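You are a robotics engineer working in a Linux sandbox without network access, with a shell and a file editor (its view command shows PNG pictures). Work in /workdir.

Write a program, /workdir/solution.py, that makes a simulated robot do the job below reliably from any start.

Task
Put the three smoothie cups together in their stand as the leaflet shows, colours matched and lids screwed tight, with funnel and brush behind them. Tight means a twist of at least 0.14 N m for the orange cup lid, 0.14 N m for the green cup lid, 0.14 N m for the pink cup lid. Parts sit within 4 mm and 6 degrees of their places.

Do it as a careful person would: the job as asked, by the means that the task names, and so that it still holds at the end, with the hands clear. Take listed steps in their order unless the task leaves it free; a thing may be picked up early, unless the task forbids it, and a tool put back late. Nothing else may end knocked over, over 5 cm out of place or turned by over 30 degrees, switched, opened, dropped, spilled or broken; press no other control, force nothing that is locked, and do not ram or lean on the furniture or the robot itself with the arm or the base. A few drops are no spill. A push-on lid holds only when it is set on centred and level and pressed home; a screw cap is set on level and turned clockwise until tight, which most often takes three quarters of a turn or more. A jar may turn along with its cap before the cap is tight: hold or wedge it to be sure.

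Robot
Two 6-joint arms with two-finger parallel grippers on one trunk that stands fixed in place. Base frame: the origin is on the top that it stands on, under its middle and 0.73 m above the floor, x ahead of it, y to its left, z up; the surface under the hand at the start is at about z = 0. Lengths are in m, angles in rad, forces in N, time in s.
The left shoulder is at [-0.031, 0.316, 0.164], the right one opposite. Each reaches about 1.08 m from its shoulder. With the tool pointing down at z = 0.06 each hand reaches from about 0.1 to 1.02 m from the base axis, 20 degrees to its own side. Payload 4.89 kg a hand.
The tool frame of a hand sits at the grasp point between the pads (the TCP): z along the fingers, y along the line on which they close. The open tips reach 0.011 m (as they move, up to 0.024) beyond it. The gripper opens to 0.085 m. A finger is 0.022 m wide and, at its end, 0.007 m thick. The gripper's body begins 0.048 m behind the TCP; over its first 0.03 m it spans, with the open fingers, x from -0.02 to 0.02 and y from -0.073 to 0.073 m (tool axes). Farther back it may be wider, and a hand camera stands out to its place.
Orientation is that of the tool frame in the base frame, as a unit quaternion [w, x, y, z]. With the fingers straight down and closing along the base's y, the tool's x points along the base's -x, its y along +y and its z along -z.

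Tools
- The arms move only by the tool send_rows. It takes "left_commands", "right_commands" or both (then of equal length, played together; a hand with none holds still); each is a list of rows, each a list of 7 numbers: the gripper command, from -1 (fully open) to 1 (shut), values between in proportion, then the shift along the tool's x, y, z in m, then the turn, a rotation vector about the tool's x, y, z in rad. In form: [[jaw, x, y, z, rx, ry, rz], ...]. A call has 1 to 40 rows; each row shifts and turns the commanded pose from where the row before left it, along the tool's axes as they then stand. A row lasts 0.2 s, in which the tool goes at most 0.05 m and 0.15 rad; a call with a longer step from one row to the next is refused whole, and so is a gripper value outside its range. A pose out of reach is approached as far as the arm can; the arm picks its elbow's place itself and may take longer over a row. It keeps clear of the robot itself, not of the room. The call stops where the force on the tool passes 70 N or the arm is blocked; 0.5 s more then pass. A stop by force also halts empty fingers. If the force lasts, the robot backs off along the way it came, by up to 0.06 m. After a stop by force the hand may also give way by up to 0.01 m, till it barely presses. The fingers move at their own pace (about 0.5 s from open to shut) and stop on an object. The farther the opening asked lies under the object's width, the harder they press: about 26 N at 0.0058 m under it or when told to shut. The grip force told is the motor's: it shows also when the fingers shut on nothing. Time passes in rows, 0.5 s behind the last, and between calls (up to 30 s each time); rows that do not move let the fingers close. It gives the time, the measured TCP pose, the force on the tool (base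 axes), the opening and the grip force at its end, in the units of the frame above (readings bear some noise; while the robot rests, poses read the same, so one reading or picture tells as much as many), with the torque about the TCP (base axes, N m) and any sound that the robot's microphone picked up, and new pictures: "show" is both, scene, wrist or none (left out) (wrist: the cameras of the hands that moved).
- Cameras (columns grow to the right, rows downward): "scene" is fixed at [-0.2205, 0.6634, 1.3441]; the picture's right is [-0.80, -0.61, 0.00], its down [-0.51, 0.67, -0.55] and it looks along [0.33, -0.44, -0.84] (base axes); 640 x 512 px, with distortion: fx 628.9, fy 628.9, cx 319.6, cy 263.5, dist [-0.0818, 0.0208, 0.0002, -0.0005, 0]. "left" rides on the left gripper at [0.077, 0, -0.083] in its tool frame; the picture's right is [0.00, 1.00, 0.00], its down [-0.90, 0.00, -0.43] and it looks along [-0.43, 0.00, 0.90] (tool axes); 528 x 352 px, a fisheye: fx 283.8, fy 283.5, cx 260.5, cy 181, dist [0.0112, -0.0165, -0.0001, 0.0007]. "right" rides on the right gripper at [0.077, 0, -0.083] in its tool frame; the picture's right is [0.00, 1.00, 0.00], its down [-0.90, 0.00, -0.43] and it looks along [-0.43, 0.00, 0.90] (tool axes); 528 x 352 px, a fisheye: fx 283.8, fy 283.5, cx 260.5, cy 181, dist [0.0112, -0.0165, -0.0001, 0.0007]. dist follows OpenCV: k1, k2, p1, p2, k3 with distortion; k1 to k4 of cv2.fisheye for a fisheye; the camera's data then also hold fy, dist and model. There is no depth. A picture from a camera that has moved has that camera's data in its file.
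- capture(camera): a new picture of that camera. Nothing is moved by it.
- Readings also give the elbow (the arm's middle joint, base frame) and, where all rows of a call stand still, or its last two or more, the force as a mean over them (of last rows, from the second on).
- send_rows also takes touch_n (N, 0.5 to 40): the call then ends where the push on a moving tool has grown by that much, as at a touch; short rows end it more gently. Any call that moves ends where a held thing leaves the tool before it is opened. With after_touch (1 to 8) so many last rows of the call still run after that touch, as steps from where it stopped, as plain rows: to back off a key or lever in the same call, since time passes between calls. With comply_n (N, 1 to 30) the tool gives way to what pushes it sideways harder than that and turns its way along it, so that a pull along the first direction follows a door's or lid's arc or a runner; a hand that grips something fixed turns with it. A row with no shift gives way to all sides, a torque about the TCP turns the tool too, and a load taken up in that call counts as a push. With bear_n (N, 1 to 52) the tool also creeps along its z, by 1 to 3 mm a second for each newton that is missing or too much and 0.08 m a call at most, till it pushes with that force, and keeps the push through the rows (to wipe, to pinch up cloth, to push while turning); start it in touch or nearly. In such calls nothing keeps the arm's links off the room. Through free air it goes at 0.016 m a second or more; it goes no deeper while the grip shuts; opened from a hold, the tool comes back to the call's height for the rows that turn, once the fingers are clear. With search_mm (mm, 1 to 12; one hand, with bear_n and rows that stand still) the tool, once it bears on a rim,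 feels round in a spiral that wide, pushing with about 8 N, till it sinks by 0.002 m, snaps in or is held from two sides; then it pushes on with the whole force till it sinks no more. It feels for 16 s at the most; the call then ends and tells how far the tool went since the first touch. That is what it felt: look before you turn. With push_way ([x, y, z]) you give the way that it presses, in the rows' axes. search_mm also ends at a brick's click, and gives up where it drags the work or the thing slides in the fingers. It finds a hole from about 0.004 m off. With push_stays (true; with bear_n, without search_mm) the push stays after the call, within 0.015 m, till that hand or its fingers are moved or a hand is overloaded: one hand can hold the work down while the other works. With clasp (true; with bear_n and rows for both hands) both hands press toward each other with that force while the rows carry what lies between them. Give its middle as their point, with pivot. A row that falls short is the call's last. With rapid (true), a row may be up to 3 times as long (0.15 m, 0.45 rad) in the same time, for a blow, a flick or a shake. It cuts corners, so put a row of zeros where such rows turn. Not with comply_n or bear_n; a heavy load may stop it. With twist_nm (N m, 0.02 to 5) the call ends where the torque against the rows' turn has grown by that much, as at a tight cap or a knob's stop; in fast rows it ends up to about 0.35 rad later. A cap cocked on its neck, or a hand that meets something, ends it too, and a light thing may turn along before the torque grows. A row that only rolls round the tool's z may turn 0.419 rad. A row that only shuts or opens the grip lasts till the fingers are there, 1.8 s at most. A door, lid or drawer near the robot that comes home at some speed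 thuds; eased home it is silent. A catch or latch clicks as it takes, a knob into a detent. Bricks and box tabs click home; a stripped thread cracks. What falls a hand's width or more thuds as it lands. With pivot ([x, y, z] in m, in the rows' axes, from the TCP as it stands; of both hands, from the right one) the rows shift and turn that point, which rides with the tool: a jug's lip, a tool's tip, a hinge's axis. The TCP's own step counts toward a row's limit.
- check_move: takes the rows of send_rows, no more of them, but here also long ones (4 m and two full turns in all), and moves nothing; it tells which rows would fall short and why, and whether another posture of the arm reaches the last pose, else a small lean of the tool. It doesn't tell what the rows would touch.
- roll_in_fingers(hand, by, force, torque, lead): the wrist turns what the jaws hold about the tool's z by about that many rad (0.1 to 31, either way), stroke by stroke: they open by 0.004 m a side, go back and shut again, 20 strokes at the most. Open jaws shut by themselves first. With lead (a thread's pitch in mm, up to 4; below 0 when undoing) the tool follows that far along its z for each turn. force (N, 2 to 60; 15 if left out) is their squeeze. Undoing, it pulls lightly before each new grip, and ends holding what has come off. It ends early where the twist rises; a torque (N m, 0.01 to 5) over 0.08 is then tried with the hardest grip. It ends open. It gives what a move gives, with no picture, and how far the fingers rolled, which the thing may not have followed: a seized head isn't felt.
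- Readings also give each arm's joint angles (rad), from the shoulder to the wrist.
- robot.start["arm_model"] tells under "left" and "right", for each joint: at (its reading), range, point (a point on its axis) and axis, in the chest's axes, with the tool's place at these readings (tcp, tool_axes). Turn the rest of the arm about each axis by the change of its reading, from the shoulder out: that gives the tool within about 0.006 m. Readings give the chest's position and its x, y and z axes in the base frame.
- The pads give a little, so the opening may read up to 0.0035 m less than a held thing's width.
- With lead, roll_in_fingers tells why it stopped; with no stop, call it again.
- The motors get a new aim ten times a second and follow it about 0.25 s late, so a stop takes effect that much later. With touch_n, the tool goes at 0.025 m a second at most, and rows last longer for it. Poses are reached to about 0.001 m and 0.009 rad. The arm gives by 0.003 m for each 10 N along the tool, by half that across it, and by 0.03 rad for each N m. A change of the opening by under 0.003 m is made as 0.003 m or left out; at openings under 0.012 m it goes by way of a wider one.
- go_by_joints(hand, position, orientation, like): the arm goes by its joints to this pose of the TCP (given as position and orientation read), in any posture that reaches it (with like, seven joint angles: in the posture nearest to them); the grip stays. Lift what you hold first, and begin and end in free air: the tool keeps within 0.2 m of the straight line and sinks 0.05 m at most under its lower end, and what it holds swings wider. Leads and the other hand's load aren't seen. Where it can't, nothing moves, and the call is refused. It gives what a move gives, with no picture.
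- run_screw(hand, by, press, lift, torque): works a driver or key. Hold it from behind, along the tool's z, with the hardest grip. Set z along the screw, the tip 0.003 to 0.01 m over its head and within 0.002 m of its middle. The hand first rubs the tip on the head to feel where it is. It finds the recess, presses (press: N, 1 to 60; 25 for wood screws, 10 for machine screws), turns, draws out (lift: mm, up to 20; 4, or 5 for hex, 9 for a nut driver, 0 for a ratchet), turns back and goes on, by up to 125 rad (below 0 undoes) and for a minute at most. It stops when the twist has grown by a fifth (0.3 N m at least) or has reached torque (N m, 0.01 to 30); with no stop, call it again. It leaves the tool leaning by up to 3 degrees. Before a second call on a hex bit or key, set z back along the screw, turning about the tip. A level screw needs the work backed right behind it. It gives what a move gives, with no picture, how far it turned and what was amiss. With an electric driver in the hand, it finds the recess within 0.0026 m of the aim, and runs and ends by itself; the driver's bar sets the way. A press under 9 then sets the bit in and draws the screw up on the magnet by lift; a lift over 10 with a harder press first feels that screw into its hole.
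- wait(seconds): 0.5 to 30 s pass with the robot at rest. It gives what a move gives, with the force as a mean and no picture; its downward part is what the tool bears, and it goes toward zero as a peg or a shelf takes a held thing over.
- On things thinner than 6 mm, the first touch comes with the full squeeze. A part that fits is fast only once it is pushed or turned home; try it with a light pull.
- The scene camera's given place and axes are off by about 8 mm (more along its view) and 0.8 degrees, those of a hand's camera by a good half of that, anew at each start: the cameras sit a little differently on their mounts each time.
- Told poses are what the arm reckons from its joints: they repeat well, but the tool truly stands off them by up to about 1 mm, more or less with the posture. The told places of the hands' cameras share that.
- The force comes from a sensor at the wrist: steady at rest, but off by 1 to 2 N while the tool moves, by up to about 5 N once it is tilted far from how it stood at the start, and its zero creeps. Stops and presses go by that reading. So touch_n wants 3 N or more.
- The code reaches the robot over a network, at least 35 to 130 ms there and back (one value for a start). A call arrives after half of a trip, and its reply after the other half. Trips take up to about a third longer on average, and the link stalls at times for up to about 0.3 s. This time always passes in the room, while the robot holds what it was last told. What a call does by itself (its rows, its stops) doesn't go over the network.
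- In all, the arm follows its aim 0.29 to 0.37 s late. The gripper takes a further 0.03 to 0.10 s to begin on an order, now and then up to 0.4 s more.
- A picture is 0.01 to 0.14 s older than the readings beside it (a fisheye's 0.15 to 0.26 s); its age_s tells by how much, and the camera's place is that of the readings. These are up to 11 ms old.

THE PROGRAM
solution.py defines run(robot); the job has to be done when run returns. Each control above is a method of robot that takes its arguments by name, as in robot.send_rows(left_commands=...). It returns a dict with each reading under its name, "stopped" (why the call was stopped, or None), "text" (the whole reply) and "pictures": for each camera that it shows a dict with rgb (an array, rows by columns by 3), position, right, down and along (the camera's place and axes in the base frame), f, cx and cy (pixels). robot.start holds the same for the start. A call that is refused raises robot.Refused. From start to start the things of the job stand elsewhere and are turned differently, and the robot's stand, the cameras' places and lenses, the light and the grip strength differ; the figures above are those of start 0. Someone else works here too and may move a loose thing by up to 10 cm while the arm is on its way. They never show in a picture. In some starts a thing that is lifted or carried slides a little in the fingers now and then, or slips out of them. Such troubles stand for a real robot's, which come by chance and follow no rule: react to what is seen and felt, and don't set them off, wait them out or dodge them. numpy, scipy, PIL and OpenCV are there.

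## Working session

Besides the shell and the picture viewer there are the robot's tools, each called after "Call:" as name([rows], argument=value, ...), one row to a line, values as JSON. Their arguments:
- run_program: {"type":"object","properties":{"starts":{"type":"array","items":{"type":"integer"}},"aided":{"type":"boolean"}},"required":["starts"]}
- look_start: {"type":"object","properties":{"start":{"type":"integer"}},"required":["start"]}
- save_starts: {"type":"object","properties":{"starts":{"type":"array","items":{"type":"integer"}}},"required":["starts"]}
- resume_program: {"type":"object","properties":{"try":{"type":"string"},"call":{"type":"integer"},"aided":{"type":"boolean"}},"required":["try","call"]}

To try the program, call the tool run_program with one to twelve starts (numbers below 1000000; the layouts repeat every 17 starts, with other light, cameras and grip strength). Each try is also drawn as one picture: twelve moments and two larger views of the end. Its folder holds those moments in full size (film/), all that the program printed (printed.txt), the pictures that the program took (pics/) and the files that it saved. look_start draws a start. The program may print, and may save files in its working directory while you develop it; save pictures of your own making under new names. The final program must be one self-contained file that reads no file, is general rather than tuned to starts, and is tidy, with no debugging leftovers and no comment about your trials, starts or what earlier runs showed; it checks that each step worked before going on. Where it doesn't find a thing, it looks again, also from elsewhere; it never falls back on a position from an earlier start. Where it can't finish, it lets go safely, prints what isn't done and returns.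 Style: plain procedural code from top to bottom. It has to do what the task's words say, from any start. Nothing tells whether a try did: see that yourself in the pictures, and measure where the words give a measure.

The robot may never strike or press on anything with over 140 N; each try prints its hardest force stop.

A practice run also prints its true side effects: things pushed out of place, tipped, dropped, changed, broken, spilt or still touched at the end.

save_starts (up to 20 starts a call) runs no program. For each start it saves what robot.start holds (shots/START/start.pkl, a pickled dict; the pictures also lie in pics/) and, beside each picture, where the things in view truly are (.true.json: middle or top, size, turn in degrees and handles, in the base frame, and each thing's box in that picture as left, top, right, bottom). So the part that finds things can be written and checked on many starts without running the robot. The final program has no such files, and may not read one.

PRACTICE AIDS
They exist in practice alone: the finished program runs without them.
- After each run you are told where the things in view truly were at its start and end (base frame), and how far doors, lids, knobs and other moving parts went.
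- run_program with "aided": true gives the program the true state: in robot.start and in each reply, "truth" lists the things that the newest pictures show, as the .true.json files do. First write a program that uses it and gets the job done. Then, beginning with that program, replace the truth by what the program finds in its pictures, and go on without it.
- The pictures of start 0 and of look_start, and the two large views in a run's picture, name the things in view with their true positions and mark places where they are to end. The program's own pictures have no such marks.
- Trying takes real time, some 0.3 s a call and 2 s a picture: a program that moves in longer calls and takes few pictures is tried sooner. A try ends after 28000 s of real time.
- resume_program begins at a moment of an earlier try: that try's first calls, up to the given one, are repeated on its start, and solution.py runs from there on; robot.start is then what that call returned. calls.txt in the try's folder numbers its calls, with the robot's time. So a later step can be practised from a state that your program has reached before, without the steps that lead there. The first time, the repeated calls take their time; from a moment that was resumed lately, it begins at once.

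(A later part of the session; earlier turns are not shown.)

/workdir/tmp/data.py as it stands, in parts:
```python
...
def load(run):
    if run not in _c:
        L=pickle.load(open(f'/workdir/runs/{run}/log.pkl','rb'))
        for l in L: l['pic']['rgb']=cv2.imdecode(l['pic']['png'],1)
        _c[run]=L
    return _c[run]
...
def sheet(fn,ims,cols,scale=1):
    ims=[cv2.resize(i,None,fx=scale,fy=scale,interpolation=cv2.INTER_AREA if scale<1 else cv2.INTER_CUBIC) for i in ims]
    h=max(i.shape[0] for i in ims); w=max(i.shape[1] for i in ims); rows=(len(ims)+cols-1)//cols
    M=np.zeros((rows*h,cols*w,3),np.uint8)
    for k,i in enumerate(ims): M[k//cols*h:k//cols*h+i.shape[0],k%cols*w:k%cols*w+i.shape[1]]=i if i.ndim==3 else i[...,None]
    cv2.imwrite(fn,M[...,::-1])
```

```bash
cd /workdir && cat src/d_see.py
```

```text
# ---------------------------------------------------------------- cameras

CAMERA_AT = np.array([0.077, 0, -0.083])
CAMERA_AXES = Rotation.from_euler('zy', [np.pi / 2, -np.arcsin(0.43)]).as_matrix()


def view_from(hand, p, R):
    """The view that a hand's camera has with the tool at this pose, as yet without a picture."""
    other = OTHER[hand]
    balls = (arm_balls(hand, solve_joints(hand, p, R), arms[hand]['opening']),
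             arm_balls(other, solve_joints(other, *arms[other]['pose']), arms[other]['opening']))
    return dict(hand=hand, p=p, R=R, balls=[np.concatenate(part) for part in zip(*balls)])


def make_view(hand, picture):
    axes = Rotation.from_matrix(np.column_stack([picture[key] for key in ('right', 'down', 'along')])).as_matrix()
    view = view_from(hand, arms[hand]['pose'][0], axes @ CAMERA_AXES.T)
    view['image'] = cv2.GaussianBlur(picture['rgb'].astype(np.float32), (0, 0), 0.6)
    view['colours'] = colour_shares(view['image'])
    return view


def ramp(x, low, high):
    return np.clip((x - low) / (high - low), 0, 1)


def colour_shares(image):
    """How orange, green, pink and white each pixel is, from 0 to 1."""
    red, blue = (np.log((image[..., i] + 8) / (image[..., 1] + 8)) for i in (0, 2))
    light = image.mean(-1) / np.median(image)
    return np.stack([ramp(red, 0.33, 0.5) * ramp(blue, 0, -0.2), ramp(red, -0.05, -0.25) * ramp(blue, -0.1, -0.3),
                     ramp(red, 0.25, 0.45) * ramp(blue, 0, 0.15),
                     ramp(np.hypot(red, blue), 0.24, 0.12) * ramp(light, 0.7, 1.1)], -1).astype(np.float32)


def camera_of(view, mount=None):
    """The camera's place and axes; mount is how far it sits off its nominal place on the hand."""
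    mount = arms[view['hand']]['mount'] if mount is None else mount
    axes = view['R'] @ CAMERA_AXES
    return view['p'] + view['R'] @ CAMERA_AT + axes @ mount[:3], axes @ Rotation.from_rotvec(mount[3:]).as_matrix()


def project(view, points, mount=None):
    lens = arms[view['hand']]['lens']
    place, axes = camera_of(view, mount)
    ray = (points - place) @ axes
    across = np.hypot(ray[..., 0], ray[..., 1]) + 1e-9
    angle = np.minimum(np.arctan2(across, ray[..., 2]), 1.6)
    bent = angle * np.polyval([*lens['dist'][::-1], 1], angle ** 2)
    return ray[..., :2] * (bent / across)[..., None] * [lens['f'], lens['fy']] + [lens['cx'], lens['cy']]


def sample(image, pixels, how=cv2.INTER_LINEAR):
    return cv2.remap(image, np.array(pixels, np.float32, ndmin=3), None, how).reshape(pixels.shape[:-1] + image.shape[2:])


def arm_depth(view):
    """For each pixel, how far the camera sees before an arm is in the way."""
    place, axes = camera_of(view)
    lens = arms[view['hand']]['lens']
    depth = np.zeros(lens['rgb'].shape[:2], np.float32)
    cv2.circle(depth, (int(lens['cx']), int(lens['cy'])), int(1.05 * lens['f']), 9.0, -1)
    centres, radii = view['balls']
    distance = np.linalg.norm(centres - place, axis=1)
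    for i in np.argsort(-distance):
        if (centres[i] - place) @ axes[:, 2] > 0 and distance[i] > radii[i] + 0.02:
            rim = (radii[i] + 0.002) * heading(np.arange(12) * np.pi / 6) @ upright_frame(unit(centres[i] - place)).T
            cv2.fillConvexPoly(depth, project(view, centres[i] + rim).astype(np.int32), distance[i] - radii[i])
    depth[:4], depth[-4:], depth[:, :4], depth[:, -4:] = 0, 0, 0, 0
    return depth


def in_sight(view, points, pixels):
    """Whether these points are inside the picture and not behind an arm."""
    if 'depth' not in view:
        view['depth'] = arm_depth(view)
    return sample(view['depth'], pixels, cv2.INTER_NEAREST) > np.linalg.norm(points - camera_of(view)[0], axis=-1)


def hidden(eye, points, tubes):
    """Whether the line of sight from the eye to each point runs through one of the tubes."""
    steps = np.minimum(0.002 * np.cumsum(1.12 ** np.arange(22))[:, None], np.linalg.norm(eye - points, axis=1))
    return (tube_distance(points + steps[..., None] * unit(eye - points), tubes) < -0.0004).any(0)


def visible(view, points, tubes):
    return in_sight(view, points, project(view, points)) & ~hidden(camera_of(view)[0], points, tubes)


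# ---------------------------------------------------------------- fitting outlines

# Edges: circles (height, radius, shade) and upright walls (from height, to height, radius).
# The shade is 1 where the inside is lighter than the outside, -1 where it is darker, 0 where that depends.
CIRCLES = {'cup': [(0.115, 0.033, 0), (0.115, 0.03, -1), (0.0915, 0.0255, -1), (0.001, 0.029, 0)],
           'grid': [(0.004, 0.0285, 1), (0.004, 0.0234, -1), (0.032, 0.011, 0), (0.0313, 0.0077, -1)],
           'lid': [(0.0383, 0.0216, 0), (0.0362, 0.0061, -1), (0.0162, 0.037, 0), (0.002, 0.037, 0)],
           'funnel': [(0.054, 0.029, 0), (0.054, 0.026, -1)],
           'straw': [(0.172, 0.004, -1), (0, 0.0055, 0)],
           'brush': [(0.154, 0.005, 0), (0, 0.0058, 0)],
           'ring': [(0.041, 0.038, 1), (0.041, 0.0302, -1)], 'dot': [(0.0154, 0.0072, 0)],
           'peg': [(0.042, 0.0131, 1)], 'socket': [(0.051, 0.014, 1), (0.051, 0.0064, -1)]}
WALLS = {'cup': [(0.08, 0.112, 0.0325)], 'grid': [(0.008, 0.03, 0.011)],
         'straw': [(0.003, 0.17, 0.0055)], 'brush': [(0.003, 0.085, 0.0059), (0.11, 0.152, 0.005)]}
DOTS = tuple((along, -0.065) for along, _ in RINGS)
ON_STAND = [('ring', at) for at in RINGS] + [('dot', at) for at in DOTS] + [('peg', PEG), ('socket', SOCKET)]


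def outline_of(kind, eye):
    """The edges of a part or of the stand that show from this eye, in the thing's own frame.

    Each row holds a point, the edge's direction, the outward direction and the shade.
    """
    rows = []
    for piece, (u, v) in ON_STAND if kind == 'stand' else [(kind, (0, 0))]:
        for z, radius, shade in CIRCLES[piece]:
            out = heading(np.linspace(0, 2 * np.pi, int(16 + 1200 * radius), endpoint=False))
            rows.append(np.column_stack([[v, u, z] + radius * out, np.cross(UP, out), out, np.full(len(out), shade)]))
    for low, high, radius in WALLS.get(kind, ()):
        z = np.arange(low, high, 0.003)[:, None]
        for side in (-1, 1) if np.hypot(*eye[:2]) > 1.5 * radius else ():
            out = heading(np.arctan2(eye[1], eye[0]) + side * np.arccos(radius / np.hypot(*eye[:2])))
            rows.append(np.hstack([radius * out + z * UP, np.tile([*UP, *out, 0], (len(z), 1))]))
    rows = np.vstack(rows)
    return rows[~hidden(eye, rows[:, :3], stand_tubes((0, 0, 0)) if kind == 'stand' else part_tubes(kind, 0 * UP))]


def drawn_outline(view, kind, origin, frame, tubes):
    """The visible points of a thing at this pose: in its own frame, in pixels, their outward normals and shades."""
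    outline = outline_of(kind, (camera_of(view)[0] - origin) @ frame)
    outline = outline[visible(view, origin + outline[:, :3] @ frame.T, tubes)]
    points, tangents, outward = (outline[:, i:i + 3] @ frame.T for i in (0, 3, 6))
    pixels = project(view, origin + points)
    normals = unit(project(view, origin + points + 1e-4 * tangents) - pixels)[:, ::-1] * [1, -1]
    normals *= np.sign(np.sum(normals * (project(view, origin + points + 1e-4 * outward) - pixels), 1))[:, None]
    return outline[:, :3], pixels, normals, outline[:, 9]


def find_edges(view, kind, origin, frame, span, tubes=()):
    """The outline's points that have an edge within span pixels, those edges' pixels and normals, and the number tried."""
    points, pixels, normals, shades = drawn_outline(view, kind, origin, frame, tubes)
    if not len(points):
        return points, pixels, normals, 0
    offsets = np.arange(-span - 0.75, span + 0.8, 0.25)
    across = pixels[:, None] + offsets[:, None] * normals[:, None]
    profile = sum(sample(view['image'], across + side * normals[:, None, ::-1] * [1, -1], cv2.INTER_CUBIC)
                  for side in (-1, 0, 1)) / 3
    step, offsets = profile[:, :-4] - profile[:, 4:], offsets[3:-3]
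    strength = np.linalg.norm(step, axis=2) * (shades[:, None] * step.sum(2) >= 0)
    before, peak, after = strength[:, :-2], strength[:, 1:-1], strength[:, 2:]
    rating = peak * (peak > before) * (peak >= after) * np.exp(-0.5 * (offsets / span) ** 2)
    best = np.arange(len(points)), rating.argmax(1)
    offset = offsets[best[1]] + 0.125 * (before - after)[best] / np.minimum((before - 2 * peak + after)[best], -1e-6)
    found = rating[best] > 4
    return points[found], (pixels + offset[:, None] * normals)[found], normals[found], len(points)


def misses(view, edges, origin, frame, mount=None):
    """How many pixels each edge lies off the outline at this pose."""
    points, pixels, normals, _ = edges
    return np.sum((project(view, origin + points @ frame.T, mount) - pixels) * normals, 1)


def robust_fit(errors, start, spread, span):
    """The values near start, within about their spread, that make most of the pixel errors small."""
    free = np.diag(spread)[:, spread > 0]

    def cost(x):
        e = errors(free @ x) / max(0.4, 0.25 * span)
        return np.concatenate([np.sign(e) * np.sqrt(np.log1p(e ** 2)), 2 * x])

    return free @ least_squares(cost, start[spread > 0] / spread[spread > 0], max_nfev=12, xtol=1e-3).x


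def edge_support(view, kind, origins, frames, tubes):
    """For each of many poses near the first, the summed clearness of the edges along the outline, and its length."""
    points, _, normals, shades = drawn_outline(view, kind, origins[0], frames[0], tubes)
    if not len(points):
        return np.zeros((2, len(origins)))
    points = origins[:, None] + points @ np.swapaxes(frames, 1, 2)
    pixels = project(view, points)
    step = sample(view['image'], pixels - 1.3 * normals) - sample(view['image'], pixels + 1.3 * normals)
    strength = np.linalg.norm(step, axis=2) * (shades * step.sum(2) >= 0)
    seen = in_sight(view, points, pixels)
    return np.array([np.sum(seen * strength / (strength + 20), 1), seen.sum(1)])


def fit_pose(views, kind, origin, frame, reach, tubes=(), axes=np.eye(3)):
    """Fits a thing to its edges in the views. Returns its origin, its frame and the share of its outline that was found.

    The reach is how far it may have shifted along these axes and turned about them.
    """
    reach = np.array(reach, float)
    pivot = (GRIP[kind][1] + 0.01) * UP if kind in GRIP else np.zeros(3)

    def pose(x):
        turned = Rotation.from_rotvec(x[..., 3:] @ axes.T).as_matrix() @ frame
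        return origin + x[..., :3] @ axes.T + (frame - turned) @ pivot, turned

    def refine(x):
        def errors(x):
            return np.concatenate([misses(view, e, *pose(x)) for view, e in zip(views, edges)])

        for span in (3, 2, 1.5):
            edges = [find_edges(view, kind, *pose(x), span, tubes) for view in views]
            x = robust_fit(errors, x, reach, span)
        return x, np.sum(np.abs(errors(x)) < 0.9) / max(sum(e[3] for e in edges), 20)

    step = 0.007 * min(np.linalg.norm(camera_of(view)[0] - origin - frame @ pivot) for view in views)
    counts = (reach / (step * np.repeat([1, 20], 3))).astype(int)
    while np.prod(2 * counts + 1) > 9000:
        counts[counts.argmax()] -= 1
    trials = np.stack(np.meshgrid(*[np.arange(-n, n + 1) * r / max(n, 1) for n, r in zip(counts, reach)]), -1).reshape(-1, 6)
    trials = np.vstack([np.zeros(6), trials])
    support, length = sum(edge_support(view, kind, *pose(trials), tubes) for view in views)
    near, far = refine(trials[0]), refine(trials[np.argmax(support / (length + 0.2 * length[0] + 1))])
    x, share = far if far[1] > near[1] + 0.05 else near
    return (*pose(x), share)


# ---------------------------------------------------------------- the stand

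CELL = 0.002


def table_cells(x_range=(0, 0.62), y_range=(-0.76, 0.8)):
    return np.stack(np.meshgrid(np.arange(*x_range, CELL), np.arange(*y_range, CELL), [0.0], indexing='ij'), -1)[:, :, 0]


def stand_pose(stand):
    return np.array([stand[0], stand[1], 0]), Rotation.from_euler('z', stand[2]).as_matrix()


def shifted(layer, shift):
    """The map whose cells hold what the layer has that far (x, y) from them."""
    return cv2.warpAffine(layer, np.array([[1, 0, -shift[1] / CELL], [0, 1, -shift[0] / CELL]]), layer.shape[::-1])


def rim_map(view, cells, piece):
    """For each cell, how clearly the picture shows the rim of a ring or of the socket above it."""
    points = cells + CIRCLES[piece][0][0] * UP
    pixels = project(view, points)
    light = np.log(sample(view['image'], pixels).sum(-1) + 30)
    slope = np.stack(np.gradient(light), -1) * cv2.erode(in_sight(view, points, pixels).astype(np.uint8), None)[..., None]
    slope /= np.linalg.norm(slope, axis=-1, keepdims=True) + 0.03
    offsets = np.stack(np.mgrid[-22:23, -22:23], -1) * CELL
    distance = np.linalg.norm(offsets, axis=-1) + 1e-9
    score = 0
    for _, radius, shade in CIRCLES[piece]:
        weight = np.exp(-0.5 * ((distance - radius) / 0.0015) ** 2)
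        kernel = -shade * offsets * (weight / weight.sum() / distance)[..., None]
        score = score + sum(cv2.filter2D(slope[..., i], -1, kernel[..., i]) for i in range(2)) / 2
    return cv2.dilate(score, None)


def spot_stand(view):
    """How clearly one picture shows the empty stand, and where (x, y, angle)."""
    cells = table_cells((0.05, 0.6), (-0.5, 0.6))
    layers = [rim_map(view, cells, 'ring')] * 3 + [cv2.dilate(rim_map(view, cells, 'socket'), None)]
    best = 0, None
    for angle in np.arange(120) * np.pi / 60:
        score = sum(shifted(layer, on_stand(at, 0, (0, 0, angle))) for layer, at in zip(layers, (*RINGS, SOCKET))) / 4
        score = cv2.GaussianBlur(score, (0, 0), 1)
        if score.max() > best[0]:
            best = score.max(), np.array([*cells.reshape(-1, 3)[score.argmax(), :2], angle])
    return best


def calibrate(views):
    """Finds the stand and how each camera sits on its hand. Returns the share of the stand's outline that fits."""
    for view in views:
        if 'stand' not in view:
            view['stand'] = spot_stand(view)
    views = sorted((view for view in views if view['stand'][0] > 0.38), key=lambda view: -view['stand'][0])
    if not views:
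        return 0
    first = views[0]['stand'][1]
    views = [view for view in views if np.linalg.norm(view['stand'][1][:2] - first[:2]) < 0.05]
    spread = np.array([0.1, 0.1, 0.4] + [0.012, 0.012, 0.012, 0.02, 0.02, 0.02] * 2)

    def errors(x):
        mounts = dict(zip(HANDS, (x[3:9], x[9:])))
        return np.concatenate([misses(view, e, *stand_pose(first + x[:3]), mounts[view['hand']])
                               for view, e in zip(views, edges)])

    edges, x = [], np.zeros(15)
    for view in views:
        points, pixels, normals, _ = drawn_outline(view, 'stand', *stand_pose(view['stand'][1]), ())
        edges.append((points, pixels, normals, len(points)))
    for span in (20, 4, 2.5, 1.5, 1.5):
        x = robust_fit(errors, x, spread, span)
        arms['left']['mount'], arms['right']['mount'] = x[3:9], x[9:]
        edges = [find_edges(view, 'stand', *stand_pose(first + x[:3]), min(span, 4)) for view in views]
    for view in views:
        del view['depth']
    scene['stand'] = first + x[:3]
    return np.sum(np.abs(errors(x)) < 0.7) / sum(e[3] for e in edges)
```

```bash
cd /workdir && cat src/dev_aided.py; cat tmp/data.py tmp/vx.py
```

```text
import pickle, time
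LOG=[]; TAG=['']; LAST={}
MOUNT = Rotation.from_rotvec([0,-np.arcsin(0.43),0]).as_matrix()@np.array([[0,-1,0],[1,0,0],[0,0,1.]])
CAMERA_AT=np.array([0.077,0,-0.083])
def view_of(robot, hand, reply):
    pic=reply['pictures'].get(hand) if reply.get('pictures') else None
    if pic is None or reply['stopped']:
        take_readings(robot.wait(seconds=0.5)); reply=robot.capture(camera=hand); pic=reply['pictures'][hand]
    d={k:v for k,v in pic.items() if k!='rgb'}; d['png']=cv2.imencode('.png',pic['rgb'])[1]
    LOG.append(dict(hand=hand,tag=TAG[0],pic=d,pose=arms[hand]['pose'],aim=arms[hand]['aim'],opening=arms[hand]['opening'],truth=reply.get('truth'),
        other=arms[OTHER[hand]]['pose'],things={k:dict(v) for k,v in things.items()},held=arms[hand].get('held')))
    use_truth(reply.get('truth') or [])
    return LOG[-1]
def use_truth(truth):
    grids=[]
    for t in truth:
        k=t['name']; foot=np.array([*t['centre'][:2],t['foot_top_z'][0]])
        if 'stand' in k: scene['stand']=(*foot[:2],np.radians(t['yaw']+90)); continue
        if 'leaflet' in k: scene['leaflet']=(foot[0]-0.105,foot[1],0.22); continue
        kinds=[c for c in ('grid','lid','funnel','brush','straw','cup') if c in k]
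        if 'tray' in k or not kinds: continue
        kind=kinds[0]; col=k.split()[0] if k.split()[0] in COLOURS else None
        name=f'{col} {kind}' if col else kind
        if kind=='grid':
            old=[n for n in things if n.startswith('grid')]
            held=[a['held'] for a in arms.values() if a.get('held') in old]
            d=[np.linalg.norm(things[n]['foot']-foot) for n in old]
            if old and min(d)<0.02: name=old[int(np.argmin(d))]
            elif held: name=held[0]
            elif len(old)<3: name=f'grid {len(old)+1}'
            else: grids.append((t,foot)); continue
        if name not in things and kind in('straw','brush'): scene['holders'].append(foot)
        things[name]=dict(kind=kind,colour=col,foot=foot,axis=UP,tilt=t['tilt'],centre=np.array(t['centre']),stamp=len(LOG))
    for t,foot in grids:
        old=[n for n in things if n.startswith('grid') and things[n]['stamp']!=len(LOG)]
        if old:
            name=min(old,key=lambda n:np.linalg.norm(things[n]['foot']-foot))
            things[name]=dict(kind='grid',colour=None,foot=foot,axis=UP,tilt=t['tilt'],centre=np.array(t['centre']),stamp=len(LOG))
def camera_pose(point,yaw,pitch,distance):
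    R=tool_down(yaw,pitch)
    return point-R@(CAMERA_AT+distance*MOUNT[:,2]),R
def survey(robot):
    scene['floor']=0.19
    for hand in HANDS: arms[hand]['least_pan']=min(joints_now(hand)[0],0)-0.1
    for hand in HANDS:
        m=-SIDE[hand]
        for p,yaw,pitch in (((0.40,m*0.24,0.35),0,-0.6),((0.36,m*0.25,0.36),m*1.57,-0.2),((0.38,m*0.2,0.34),-m*1.3,-0.2)):
            TAG[0]='survey'
            print('survey',hand,go_and_look(robot,hand,np.array(p),tool_down(yaw,pitch)) is not None)
    scene['floor']=0
    for hand in HANDS: arms[hand]['least_pan']=-np.pi
    for hand in HANDS[::-1]:
        m=-SIDE[hand]
        for yaw,at in ((-m*2.6,(0.03,0)),(-m*0.7,(-0.03,0)),(m*1.2,(0.0,0))):
            TAG[0]='calib'
            for pitch,dist in ((-0.15,0.24),(-0.15,0.28),(0,0.33),(-0.3,0.33)):
                v=go_and_look(robot,hand,*camera_pose(on_stand(at,0.03),yaw,pitch,dist))
                if v: break
            print('calib',hand,yaw,pitch,dist,v is not None)
def state(tag,hand,reply=None):
    a=arms[hand]
    print('  ',tag,'p',a['pose'][0].round(4),'err',((a['pose'][0]-a['aim'][0])*1000).round(1),'F',a['force'],'Tz',a['torque'][2],'gap',a['opening'],(reply or {}).get('clock'),((reply or {}).get('stopped') or '')[:110], [l for l in (reply or {}).get('text','').split('\n') if 'sound' in l or 'heard' in l])
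def in_hand(hand,name):
    p,R=arms[hand]['pose']; t=things[name]
    return R.T@(t['centre']-p)
def take(robot,name,plan):
    hand,hold=plan['hand'],plan['hold']; kind=things[name]['kind']; arm=arms[hand]
    step_aside(robot,OTHER[hand],plan['aside'])
    foot=things[name]['foot']
    p,R=tool_poses(hold,foot,UP,plan['take_yaw'])
    path=find_route(hand,joints_now(hand),solve_joints(hand,p+hover_rise(kind)*UP,R),pick_gap(kind),obstacles())
    if path is None: print('no approach'); return False
    arm['gap']=pick_gap(kind); TAG[0]='hover '+name
    r=follow(robot,hand,path,'wrist'); view_of(robot,hand,r); state('hover',hand,r)
    if np.linalg.norm(things[name]['foot']-foot)>0.006: print('MOVED',name,foot,things[name]['foot']); return False
    if things[name]['tilt']>10: print('TOPPLED'); raise StopIteration
    foot=things[name]['foot']
    p,R=tool_poses(hold,foot,UP,plan['take_yaw'])
    r=send(robot,hand,straight(hand,p+hover_rise(kind)*UP)); r=send(robot,hand,straight(hand,p,step=0.015)); state('down',hand,r)
    TAG[0]='grip '+name; r=set_gap(robot,hand,0,'wrist'); arm['held']=name; view_of(robot,hand,r); state('grip',hand,r)
    if abs(arm['opening']-GRIP[kind][0])>0.004:
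        print('MISSED',name,things[name]); arm['held']=None; set_gap(robot,hand,pick_gap(kind)); view_of(robot,hand,rise_by(robot,hand,hover_rise(kind),'wrist')); return False
    plan['c0']=in_hand(hand,name); print('   in hand',plan['c0'].round(4),'nominal',(hold[0]+hold[1]*height_of(kind)/2).round(4))
    r=rise_by(robot,hand,pull_rise(kind)); state('lift',hand,r)
    if r['stopped']:
        print('LOST at lift'); lost(robot,hand,name); return False
    return True
def lost(robot,hand,name):
    TAG[0]='lost '+name
    view_of(robot,hand,set_gap(robot,hand,OPEN if things[name]['kind']=='cup' else pick_gap(things[name]['kind']),'wrist'))
    r=robot.capture(camera='scene'); use_truth(r['truth']); print('   lost',name,things[name]); arms[hand]['held']=None
    view_of(robot,hand,rise_by(robot,hand,max(0,0.3-arms[hand]['aim'][0][2]),'wrist')); print('   lost',name,things[name])
def put(robot,name,plan,where,entry):
    hand,hold=plan['hand'],plan['hold']; kind=things[name]['kind']; arm=arms[hand]
    target=where(); p,R=tool_poses(hold,target,UP,plan['give_yaw']); rise=seat_rise(kind,target,entry)
    path=find_route(hand,joints_now(hand),solve_joints(hand,p+rise*UP,R),GRIP[kind][0],obstacles([name]),load_balls(kind,*hold))
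    if path is None: print('no carry'); raise StopIteration
    TAG[0]='above '+name; r=follow(robot,hand,path,'wrist'); state('above',hand,r)
    if r['stopped']: print('LOST in carry'); lost(robot,hand,name); return False
    view_of(robot,hand,r)
    c=in_hand(hand,name); print('   slide mm',((c-plan['c0'])*1000).round(1),'tilt',things[name]['tilt'])
    if np.linalg.norm(c-plan['c0'])>0.002 or things[name]['tilt']>1: print('SLID',name)
    hold=(np.array([c[0],0,c[2]])-hold[1]*height_of(kind)/2,hold[1])
    target=where(); p,R=tool_poses(hold,target,UP,plan['give_yaw'])
    r=send(robot,hand,straight(hand,p+(rise-0.012)*UP)); state('near',hand,r)
    r=send(robot,hand,straight(hand,p-0.006*UP,step=0.005),touch_n=5); state('touch',hand,r)
    left=arm['pose'][0][2]-p[2]; print('   short by',round(left,4))
    if left>0.004:
        print('RIM',name); TAG[0]='rim '+name; view_of(robot,hand,r); print('   ',things[name],target)
        r=robot.send_rows(**{hand+'_commands':[[1,0,0,0,0,0,0]]*3},bear_n=6,search_mm=5,push_way=list(map(float,-hold[1]))); take_readings(r); arm['aim']=arm['pose']; state('search',hand,r); print(r['text'][-400:])
        r=send(robot,hand,straight(hand,np.array([*arm['aim'][0][:2],p[2]-0.006]),step=0.005),touch_n=5); state('touch',hand,r)
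        print('   short by',round(arm['pose'][0][2]-p[2],4))
    set_gap(robot,hand,release_gap(kind)); TAG[0]='placed '+name
    r=rise_by(robot,hand,hover_rise(kind),'wrist'); view_of(robot,hand,r); arm['held']=None
    print('   placed',name,'off mm',((things[name]['foot']-target)*1000).round(1),'tilt',things[name]['tilt'])
    return True
def move_part(robot,name,where,entry):
    for attempt in range(5):
        t0=time.time(); plan=plan_transfer(name,where(),entry)
        print(name,'plan',plan and (plan['hand'],plan['hold'][1].round(2),round(plan['take_yaw'],2),round(plan['give_yaw'],2),len(plan['aside'])),'%.1fs'%(time.time()-t0))
        if plan is None: return None
        if take(robot,name,plan) and put(robot,name,plan,where,entry): return plan['hand']
    return None
def screw(robot,name,hand):
    arm=arms[hand]; tubes=obstacles([name]); total=0
    for stroke in range(5):
        foot=things[name]['foot']; hold=nominal_hold('lid',0.0)
        p=foot-tool_down(0.0)@hold[0]-0.002*UP
        q=solve_joints(hand,p+0.035*UP,tool_down(0.0)); q[5]=-2.8*SIDE[hand]
        path=find_route(hand,joints_now(hand),q,0.06,obstacles())
        if path is None: print('no screw route'); return
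        arm['gap']=0.06; TAG[0]='screw '+name; view_of(robot,hand,follow(robot,hand,path,'wrist'))
        foot=things[name]['foot']; p=foot-tool_down(0.0)@hold[0]-0.002*UP
        send(robot,hand,straight(hand,p,step=0.012)); r=set_gap(robot,hand,0); state('knob',hand,r)
        f0=arm['force'][2]
        for i in range(5):
            miss=35-(arm['force'][2]-f0)
            if miss<5: break
            r=send(robot,hand,straight(hand,arm['aim'][0]-miss*0.0003*UP,step=0.005)); state('press',hand,r)
        p,R=arm['aim']; q0=solve_joints(hand,*arm['pose'])[5]
        poses=[(p-a*0.004/6.283*UP,R@Rotation.from_rotvec([0,0,a]).as_matrix()) for a in np.arange(1,38)*0.15]
        r=send(robot,hand,poses,twist_nm=0.22); turned=SIDE[hand]*(solve_joints(hand,*arm['pose'])[5]-q0); total+=turned
        state('stroke %.2f total %.2f'%(turned,total),hand,r)
        tight=bool(r['stopped'])
        if tight:
            for k in range(2):
                for i in range(5):
                    miss=38-(arm['force'][2]-f0)
                    if miss<5: break
                    r=send(robot,hand,straight(hand,arm['aim'][0]-miss*0.0003*UP,step=0.005)); state('press',hand,r)
                p,R=arm['aim']; q0=solve_joints(hand,*arm['pose'])[5]
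                if SIDE[hand]*q0>2.4: break
                poses=[(p,R@Rotation.from_rotvec([0,0,a]).as_matrix()) for a in np.arange(1,16)*0.035]
                r=send(robot,hand,poses,twist_nm=0.22); turned=SIDE[hand]*(solve_joints(hand,*arm['pose'])[5]-q0); state('retest %.2f'%turned,hand,r)
                if turned<0.2: break
        send(robot,hand,straight(hand,arm['pose'][0]+0.0005*UP,step=0.005))
        set_gap(robot,hand,0.06); TAG[0]='screwed '+name; r=rise_by(robot,hand,0.035,'wrist'); view_of(robot,hand,r)
        print('   ',[(t['name'][:18],t['centre'],t['yaw'],t['foot_top_z']) for t in LOG[-1]['truth'] if t['name'].startswith(name.split()[0]) and 'straw' not in t['name'] or 'stand' in t['name']])
        if tight: return
def run(robot):
    try: job(robot)
    except StopIteration: print('ABORT')
    finally: pickle.dump(LOG,open('log.pkl','wb'))
def job(robot):
    for hand in HANDS:
        arms[hand]={'base':np.array(robot.start['chest position'])+robot.start['arm_model'][hand]['point'][0],'gap':OPEN}
    take_readings(robot.start)
    for hand in HANDS: arms[hand]['aim']=arms[hand]['pose']
    scene.update(holders=[],unseen=[],leaflet=(0.44,0.1,0.4))
    survey(robot)
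    print(sorted(things))
    ring=dict(zip(COLOURS,RINGS)); spots=[things[n]['foot'] for n in ('funnel','green cup','pink cup')]
    def seat(name,at): return move_part(robot,name,lambda:on_stand(at,SEATED[things[name]['kind']]),ENTRY[things[name]['kind']])
    seat('funnel',PEG); seat('brush',SOCKET)
    grids=[n for n in things if n.startswith('grid')]
    for c in COLOURS[::-1]:
        if c=='orange':
            later=part_tubes('cup',on_stand(ring[c],0.015))
            for g in grids:
                if not transfer_options(g,on_stand(RINGS[1],0.107),0.13,obstacles([g,'orange cup'])+later,pan=0.3):
                    print('STAGE',g); old=things[g]['foot']
                    for s in spots:
                        things[g]['foot']=s; ok=transfer_options(g,on_stand(RINGS[1],0.107),0.13,obstacles([g,'orange cup'])+later,pan=0.3); things[g]['foot']=old
                        if ok and move_part(robot,g,lambda:s,s[2]+0.002): spots=[x for x in spots if x is not s]; break
        seat(c+' cup',ring[c])
    for g,at in zip(grids,RINGS): seat(g,at)
    for c in COLOURS:
        hand=seat(c+' lid',ring[c])
        if hand: screw(robot,c+' lid',hand)
    for c in COLOURS: hand=seat(c+' straw',ring[c])
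    if hand: rise_by(robot,hand,0.08)
import pickle,cv2,numpy as np,glob
_c={}
def load(run):
    if run not in _c:
        L=pickle.load(open(f'/workdir/runs/{run}/log.pkl','rb'))
        for l in L: l['pic']['rgb']=cv2.imdecode(l['pic']['png'],1)
        _c[run]=L
    return _c[run]
RUNS=['011_start0']+['012_start%d'%s for s in range(1,13)]+['011_start14']
def sheet(fn,ims,cols,scale=1):
    ims=[cv2.resize(i,None,fx=scale,fy=scale,interpolation=cv2.INTER_AREA if scale<1 else cv2.INTER_CUBIC) for i in ims]
    h=max(i.shape[0] for i in ims); w=max(i.shape[1] for i in ims); rows=(len(ims)+cols-1)//cols
    M=np.zeros((rows*h,cols*w,3),np.uint8)
    for k,i in enumerate(ims): M[k//cols*h:k//cols*h+i.shape[0],k%cols*w:k%cols*w+i.shape[1]]=i if i.ndim==3 else i[...,None]
    cv2.imwrite(fn,M[...,::-1])
import sys,time; sys.path.insert(0,'/workdir/tmp')
from data import *
for f in ('a_geom.py','b_plan.py','d_see.py','e_parts.py'): exec(open('/workdir/src/'+f).read())
np.set_printoptions(precision=4,suppress=True,linewidth=190)
def reset():
    things.clear(); scene.clear(); scene.update(holders=[],floor=0)
    for hand,m in (('left',1),('right',-1)): arms[hand]={'base':np.array([0.06,m*0.42,0.164]),'gap':OPEN,'least_pan':-3.2,'mount':np.zeros(6),'opening':OPEN}
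def mk(l):
    h=l['hand']; arms[h]['pose']=l['pose']; arms[h]['opening']=l['opening']; arms[OTHER[h]]['pose']=l['other']; arms[OTHER[h]]['opening']=OPEN
    arms[h]['lens']=l['pic']; v=make_view(h,l['pic']); v['l']=l; v['rgb']=l['pic']['rgb']; return v
def true_stand(l):
    for t in l['truth']:
        if 'stand' in t['name']: return np.array([*t['centre'][:2],np.radians(t['yaw']+90)])
def dots(view,pts,scale=2,col=(255,255,0),im=None):
    if im is None: im=cv2.resize(view['rgb'],None,fx=scale,fy=scale,interpolation=cv2.INTER_CUBIC)
    for u,v in pts:
        if np.isfinite(u+v) and abs(u)<2000 and abs(v)<2000: cv2.circle(im,(int(round(((u+.5)*scale-.5)*16)),int(round(((v+.5)*scale-.5)*16))),14,col,-1,cv2.LINE_AA,4)
    return im
import os
CAL=pickle.load(open('/workdir/tmp/cal.pkl','rb')) if os.path.exists('/workdir/tmp/cal.pkl') else {}
def setup(run):
    reset(); scene['stand'],arms['left']['mount'],arms['right']['mount']=CAL[run]; return load(run)
```

```bash
cd /workdir && cat > tmp/v1.py <<'E'
import sys; sys.path.insert(0,'tmp')
from data import *
L=load('012_start3')
print([ (i,l['hand'][0],l['tag']) for i,l in enumerate(L)])
sheet('tmp/a.png',[l['pic']['rgb'] for l in L[:12]],3)
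E
python tmp/v1.py; cat tmp/fake.py; cat tmp/lay.py; python tmp/lay.py | head -60
```

```text
[(0, 'l', 'survey'), (1, 'l', 'survey'), (2, 'l', 'survey'), (3, 'r', 'survey'), (4, 'r', 'survey'), (5, 'r', 'survey'), (6, 'r', 'calib'), (7, 'r', 'calib'), (8, 'r', 'calib'), (9, 'l', 'calib'), (10, 'l', 'calib'), (11, 'l', 'calib'), (12, 'l', 'hover funnel'), (13, 'l', 'grip funnel'), (14, 'l', 'above funnel'), (15, 'l', 'placed funnel'), (16, 'r', 'hover brush'), (17, 'r', 'grip brush'), (18, 'r', 'above brush'), (19, 'r', 'placed brush'), (20, 'l', 'hover pink cup'), (21, 'l', 'grip pink cup'), (22, 'l', 'above pink cup'), (23, 'l', 'placed pink cup'), (24, 'l', 'hover green cup'), (25, 'l', 'grip green cup'), (26, 'l', 'above green cup'), (27, 'l', 'placed green cup'), (28, 'l', 'hover orange cup'), (29, 'l', 'grip orange cup'), (30, 'l', 'above orange cup'), (31, 'l', 'placed orange cup'), (32, 'l', 'hover grid 1'), (33, 'l', 'grip grid 1'), (34, 'l', 'above grid 1'), (35, 'l', 'placed grid 1'), (36, 'l', 'hover grid 2'), (37, 'l', 'grip grid 2'), (38, 'l', 'above grid 2'), (39, 'l', 'placed grid 2'), (40, 'l', 'hover grid 3'), (41, 'l', 'grip grid 3'), (42, 'l', 'above grid 3'), (43, 'l', 'placed grid 3'), (44, 'r', 'hover orange lid'), (45, 'r', 'grip orange lid'), (46, 'r', 'above orange lid'), (47, 'r', 'rim orange lid'), (48, 'r', 'placed orange lid'), (49, 'r', 'screw orange lid'), (50, 'r', 'screwed orange lid'), (51, 'r', 'screw orange lid'), (52, 'r', 'screwed orange lid'), (53, 'r', 'hover green lid'), (54, 'r', 'grip green lid'), (55, 'r', 'above green lid'), (56, 'r', 'placed green lid'), (57, 'r', 'screw green lid'), (58, 'r', 'screwed green lid'), (59, 'r', 'screw green lid'), (60, 'r', 'screwed green lid'), (61, 'r', 'hover pink lid'), (62, 'r', 'grip pink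 lid'), (63, 'r', 'above pink lid'), (64, 'r', 'placed pink lid'), (65, 'r', 'screw pink lid'), (66, 'r', 'screwed pink lid'), (67, 'r', 'screw pink lid'), (68, 'r', 'screwed pink lid'), (69, 'r', 'hover orange straw'), (70, 'r', 'grip orange straw'), (71, 'r', 'above orange straw'), (72, 'r', 'placed orange straw'), (73, 'r', 'hover green straw'), (74, 'r', 'grip green straw'), (75, 'r', 'above green straw'), (76, 'r', 'placed green straw'), (77, 'r', 'hover pink straw'), (78, 'r', 'grip pink straw'), (79, 'r', 'above pink straw'), (80, 'r', 'placed pink straw')]
import sys,time,pickle,io,contextlib; sys.path.insert(0,'/workdir/tmp')
src=''.join(open('/workdir/src/'+f).read() for f in ('a_geom.py','b_plan.py','c_move.py','dev_aided.py'))
from lay import LAY
import copy
def one(s):
    G={}; exec(src,G); np=G['np']; Rotation=G['Rotation']
    class Robot:
        def __init__(S):
            S.start=pickle.load(open(f'/workdir/shots/{s}/start.pkl','rb')); S.T=copy.deepcopy(list(LAY[s].values())); S.P={}; S.gap={}; S.held={}; S.rows=0; S.calls=0; S.pics=0
            for h in ('left','right'):
                w,x,y,z=S.start[h+'_orientation']; S.P[h]=(np.array(S.start[h+'_position']),Rotation.from_quat([x,y,z,w]).as_matrix()); S.gap[h]=0.085; S.held[h]=None
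            S.F=0
        def reply(S,stop=None,pic=None):
            r={'stopped':stop,'text':'','clock':S.rows*0.2+S.calls*0.6,'truth':S.T,'pictures':{}}; S.calls+=1
            if pic: r['pictures'][pic]={'rgb':np.zeros((2,2,3),np.uint8)}; S.pics+=1
            for h in S.P:
                x,y,z,w=Rotation.from_matrix(S.P[h][1]).as_quat(); r.update({h+'_position':S.P[h][0],h+'_orientation':[w,x,y,z],h+'_finger_gap':S.gap[h],h+'_force':[0,0,40 if S.held[h] and S.held[h][2] and S.P[h][0][2]<0.16 else 0],h+'_ft_torque':[0,0,0]})
            return r
        def wait(S,seconds): return S.reply()
        def capture(S,camera): return S.reply(pic=camera)
        def send_rows(S,show=None,touch_n=None,twist_nm=None,**k):
            h='left' if 'left_commands' in k else 'right'; rows=k[h+'_commands']; assert len(rows)<=40
            for r in rows:
                assert np.linalg.norm(r[1:4])<=0.05 and np.linalg.norm(r[4:])<=0.1501,r
                p,R=S.P[h]; S.P[h]=(p+R@r[1:4],R@Rotation.from_rotvec(r[4:]).as_matrix()); S.rows+=1
            if touch_n: S.P[h]=(S.P[h][0]+[0,0,0.006],S.P[h][1])
            p,R=S.P[h]; g=0.085*(1-rows[-1][0])/2
            if g==0 and S.held[h] is None:
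                t=min([t for t in S.T if 'tray' not in t['name'] and 'stand' not in t['name']],key=lambda t:np.linalg.norm(np.array([*t['centre'][:2],t['foot_top_z'][1]-(0.07 if 'brush' in t['name'] else 0)])-p))
                kind=[c for c in ('grid','lid','funnel','brush','straw','cup') if c in t['name']][0]
                S.held[h]=(t,R.T@(np.array(t['centre'])-p),t['foot_top_z'][0]>0.1 and kind=='lid'); S.gap[h]=G['GRIP'][kind][0]
            if S.held[h] and not S.held[h][2]:
                t,c,_=S.held[h]; c=p+R@c; dz=c[2]-t['centre'][2]; t['centre']=list(c); t['foot_top_z']=[z+dz for z in t['foot_top_z']]
            if g>0: S.held[h]=None; S.gap[h]=g
            return S.reply('touch' if touch_n or twist_nm else None,h if show else None)
    robot=Robot(); out=io.StringIO(); t0=time.time()
    with contextlib.redirect_stdout(out):
        try: G['job'](robot)
        except StopIteration: print('ABORT')
    L=out.getvalue().split('\n')
    print(s,'%.0fs'%(time.time()-t0),'rows',robot.rows,'calls',robot.calls,'pics',robot.pics,[l for l in L if any(w in l for w in ('None','False','ABORT','STAGE','no ','MISS')) and not l.startswith('  ')])
    return L
if __name__=='__main__':
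    for s in map(int,sys.argv[1:]):
        L=one(s)
    if len(sys.argv)==2: print('\n'.join(l for l in L if not l.startswith('  ')))
import json,glob,pickle,numpy as np
LAY={}
for s in range(17):
    T={}
    for f in glob.glob(f'/workdir/shots/{s}/pics/*.true.json'):
        j=json.load(open(f))
        for t in (j if isinstance(j,list) else j.get('things',j)):
            k=t['name']
            if k=='mixing grid': k+=' %.2f %.2f'%tuple(t['centre'][:2])
            T[k]=t
    LAY[s]=T
if __name__=='__main__':
    print(json.dumps(list(LAY[0].values())[0]))
    for s,T in LAY.items():
        print(s,'; '.join('%s (%.3f,%.3f)'%(k.replace('smoothie ','').replace(' cup lid',' lid')[:12],*t['centre'][:2]) for k,t in sorted(T.items()) if 'tray' not in k))
{"name": "smoothie cup stand", "centre": [0.284, 0.099, 0.026], "size": [0.27, 0.152, 0.051], "yaw": -87.0, "tilt": 0, "foot_top_z": [0.0, 0.051], "box": [260, -18, 452, 107]}
0 filling funn (0.256,0.315); green lid (0.330,-0.142); green cup (0.411,0.316); green straw (0.211,-0.270); mixing grid  (0.146,0.299); mixing grid  (0.310,0.526); mixing grid  (0.324,0.411); orange lid (0.308,-0.351); orange cup (0.411,0.416); orange straw (0.225,-0.131); pink lid (0.369,-0.251); pink cup (0.410,0.516); pink straw (0.218,-0.201); cup leaflet (0.599,0.078); cup stand (0.284,0.099); straw brush (0.204,-0.340)
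1 filling funn (0.226,0.323); green lid (0.298,-0.120); green cup (0.355,0.315); green straw (0.189,-0.257); mixing grid  (0.109,0.284); mixing grid  (0.255,0.525); mixing grid  (0.272,0.406); orange lid (0.291,-0.330); orange cup (0.371,0.403); orange straw (0.193,-0.117); pink lid (0.345,-0.227); pink cup (0.355,0.515); pink straw (0.191,-0.187); cup stand (0.289,0.092); straw brush (0.186,-0.327)
2 filling funn (0.250,0.215); green lid (0.330,-0.237); green cup (0.413,0.196); green straw (0.221,-0.373); mixing grid  (0.089,0.254); mixing grid  (0.305,0.295); mixing grid  (0.305,0.425); orange lid (0.338,-0.458); orange cup (0.390,0.294); orange straw (0.225,-0.233); pink lid (0.377,-0.343); pink cup (0.405,0.415); pink straw (0.223,-0.303); cup leaflet (0.584,0.001); cup stand (0.247,-0.002); straw brush (0.219,-0.443)
3 filling funn (0.263,0.198); green lid (0.308,-0.227); green cup (0.405,0.215); green straw (0.222,-0.380); mixing grid  (0.094,0.250); mixing grid  (0.305,0.295); mixing grid  (0.317,0.401); orange lid (0.335,-0.435); orange cup (0.405,0.315); orange straw (0.204,-0.241); pink lid (0.371,-0.324); pink cup (0.405,0.415); pink straw (0.213,-0.310); cup stand (0.280,0.000); straw brush (0.231,-0.449)
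4 filling funn (0.288,0.435); green lid (0.323,-0.012); green cup (0.405,0.444); green straw (0.218,-0.152); mixing grid  (0.222,0.526); mixing grid  (0.303,0.522); mixing grid  (0.300,0.652); orange lid (0.323,-0.222); orange cup (0.402,0.544); orange straw (0.218,-0.012); pink lid (0.373,-0.117); pink cup (0.400,0.644); pink straw (0.218,-0.082); cup stand (0.259,0.213); straw brush (0.218,-0.222)
5 filling funn (0.200,0.315); green lid (0.297,-0.146); green cup (0.336,0.332); green straw (0.187,-0.282); mixing grid  (0.098,0.258); mixing grid  (0.255,0.395); mixing grid  (0.255,0.525); orange lid (0.285,-0.341); orange cup (0.355,0.415); orange straw (0.192,-0.142); pink lid (0.343,-0.253); pink cup (0.355,0.515); pink straw (0.189,-0.212); cup leaflet (0.545,0.025); cup stand (0.257,0.092); straw brush (0.184,-0.352)
6 feed hopper (0.465,0.608); filling funn (0.254,0.420); green lid (0.314,-0.046); green cup (0.409,0.415); green straw (0.212,-0.188); mixing grid  (0.249,0.565); mixing grid  (0.312,0.498); mixing grid  (0.315,0.628); orange lid (0.319,-0.256); orange cup (0.412,0.515); orange straw (0.209,-0.048); pink lid (0.367,-0.150); pink cup (0.415,0.615); pink straw (0.211,-0.118); cup stand (0.336,0.195); straw brush (0.214,-0.258)
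7 feed hopper (0.465,0.608); filling funn (0.250,0.415); green lid (0.346,-0.054); green cup (0.405,0.415); green straw (0.218,-0.174); mixing grid  (0.148,0.505); mixing grid  (0.305,0.495); mixing grid  (0.305,0.625); orange lid (0.310,-0.261); orange cup (0.405,0.515); orange straw (0.242,-0.036); pink lid (0.377,-0.166); pink cup (0.405,0.615); pink straw (0.230,-0.105); cup stand (0.294,0.186); straw brush (0.207,-0.243)
8 filling funn (0.250,0.318); green lid (0.332,-0.144); green cup (0.405,0.320); green straw (0.218,-0.278); mixing grid  (0.161,0.302); mixing grid  (0.303,0.529); mixing grid  (0.319,0.420); orange lid (0.318,-0.354); orange cup (0.404,0.420); orange straw (0.227,-0.138); pink lid (0.375,-0.252); pink cup (0.403,0.520); pink straw (0.222,-0.208); cup leaflet (0.607,0.104); cup stand (0.316,0.088); straw brush (0.214,-0.347)
9 filling funn (0.223,0.353); green lid (0.284,-0.078); green cup (0.355,0.365); green straw (0.182,-0.236); mixing grid  (0.100,0.541); mixing grid  (0.255,0.445); mixing grid  (0.262,0.548); orange lid (0.291,-0.299); orange cup (0.355,0.465); orange straw (0.172,-0.097); pink lid (0.334,-0.191); pink cup (0.355,0.565); pink straw (0.177,-0.166); cup stand (0.263,0.134); straw brush (0.186,-0.306)
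10 filling funn (0.254,0.318); green lid (0.324,-0.134); green cup (0.409,0.315); green straw (0.207,-0.264); mixing grid  (0.092,0.315); mixing grid  (0.310,0.397); mixing grid  (0.313,0.527); orange lid (0.305,-0.343); orange cup (0.411,0.415); orange straw (0.220,-0.124); pink lid (0.364,-0.243); pink cup (0.413,0.515); pink straw (0.213,-0.194); cup stand (0.335,0.066); straw brush (0.200,-0.333)
11 filling funn (0.289,0.402); green lid (0.326,-0.022); green cup (0.421,0.416); green straw (0.211,-0.154); mixing grid  (0.145,0.584); mixing grid  (0.305,0.495); mixing grid  (0.305,0.625); orange lid (0.311,-0.231); orange cup (0.405,0.515); orange straw (0.221,-0.015); pink lid (0.385,-0.134); pink cup (0.392,0.621); pink straw (0.216,-0.084); cup stand (0.302,0.204); straw brush (0.206,-0.224)
12 filling funn (0.252,0.427); green lid (0.339,-0.038); green cup (0.407,0.425); green straw (0.223,-0.197); mixing grid  (0.244,0.572); mixing grid  (0.310,0.636); mixing grid  (0.325,0.505); orange lid (0.331,-0.263); orange cup (0.408,0.525); orange straw (0.218,-0.057); pink lid (0.377,-0.156); pink cup (0.407,0.637); pink straw (0.221,-0.127); cup stand (0.271,0.178); straw brush (0.226,-0.267)
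13 filling funn (0.261,0.334); green lid (0.331,-0.146); green cup (0.416,0.338); green straw (0.216,-0.278); mixing grid  (0.148,0.266); mixing grid  (0.314,0.416); mixing grid  (0.310,0.545); orange lid (0.316,-0.355); orange cup (0.413,0.438); orange straw (0.226,-0.138); pink lid (0.373,-0.254); pink cup (0.411,0.538); pink straw (0.221,-0.208); cup stand (0.338,0.083); straw brush (0.211,-0.348)
14 filling funn (0.250,0.415); green lid (0.334,-0.036); green cup (0.405,0.415); green straw (0.233,-0.179); mixing grid  (0.105,0.602); mixing grid  (0.305,0.495); mixing grid  (0.305,0.625); orange lid (0.340,-0.246); orange cup (0.407,0.504); orange straw (0.229,-0.039); pink lid (0.387,-0.139); pink cup (0.405,0.615); pink straw (0.231,-0.109); cup stand (0.250,0.188); straw brush (0.235,-0.249)
15 filling funn (0.250,0.415); green lid (0.335,-0.032); green cup (0.403,0.387); green straw (0.224,-0.167); mixing grid  (0.151,0.517); mixing grid  (0.305,0.495); mixing grid  (0.322,0.590); orange lid (0.326,-0.241); orange cup (0.408,0.505); orange straw (0.230,-0.027); pink lid (0.380,-0.139); pink cup (0.405,0.615); pink straw (0.227,-0.097); cup stand (0.279,0.189); straw brush (0.221,-0.237)
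16 filling funn (0.232,0.322); green lid (0.295,-0.124); green cup (0.361,0.338); green straw (0.179,-0.256); mixing grid  (0.198,0.485); mixing grid  (0.259,0.403); mixing grid  (0.275,0.502); orange lid (0.279,-0.333); orange cup (0.362,0.438); orange straw (0.190,-0.116); pink lid (0.336,-0.232); pink cup (0.364,0.538); pink straw (0.185,-0.186); cup stand (0.225,0.110); straw brush (0.174,-0.325)
```

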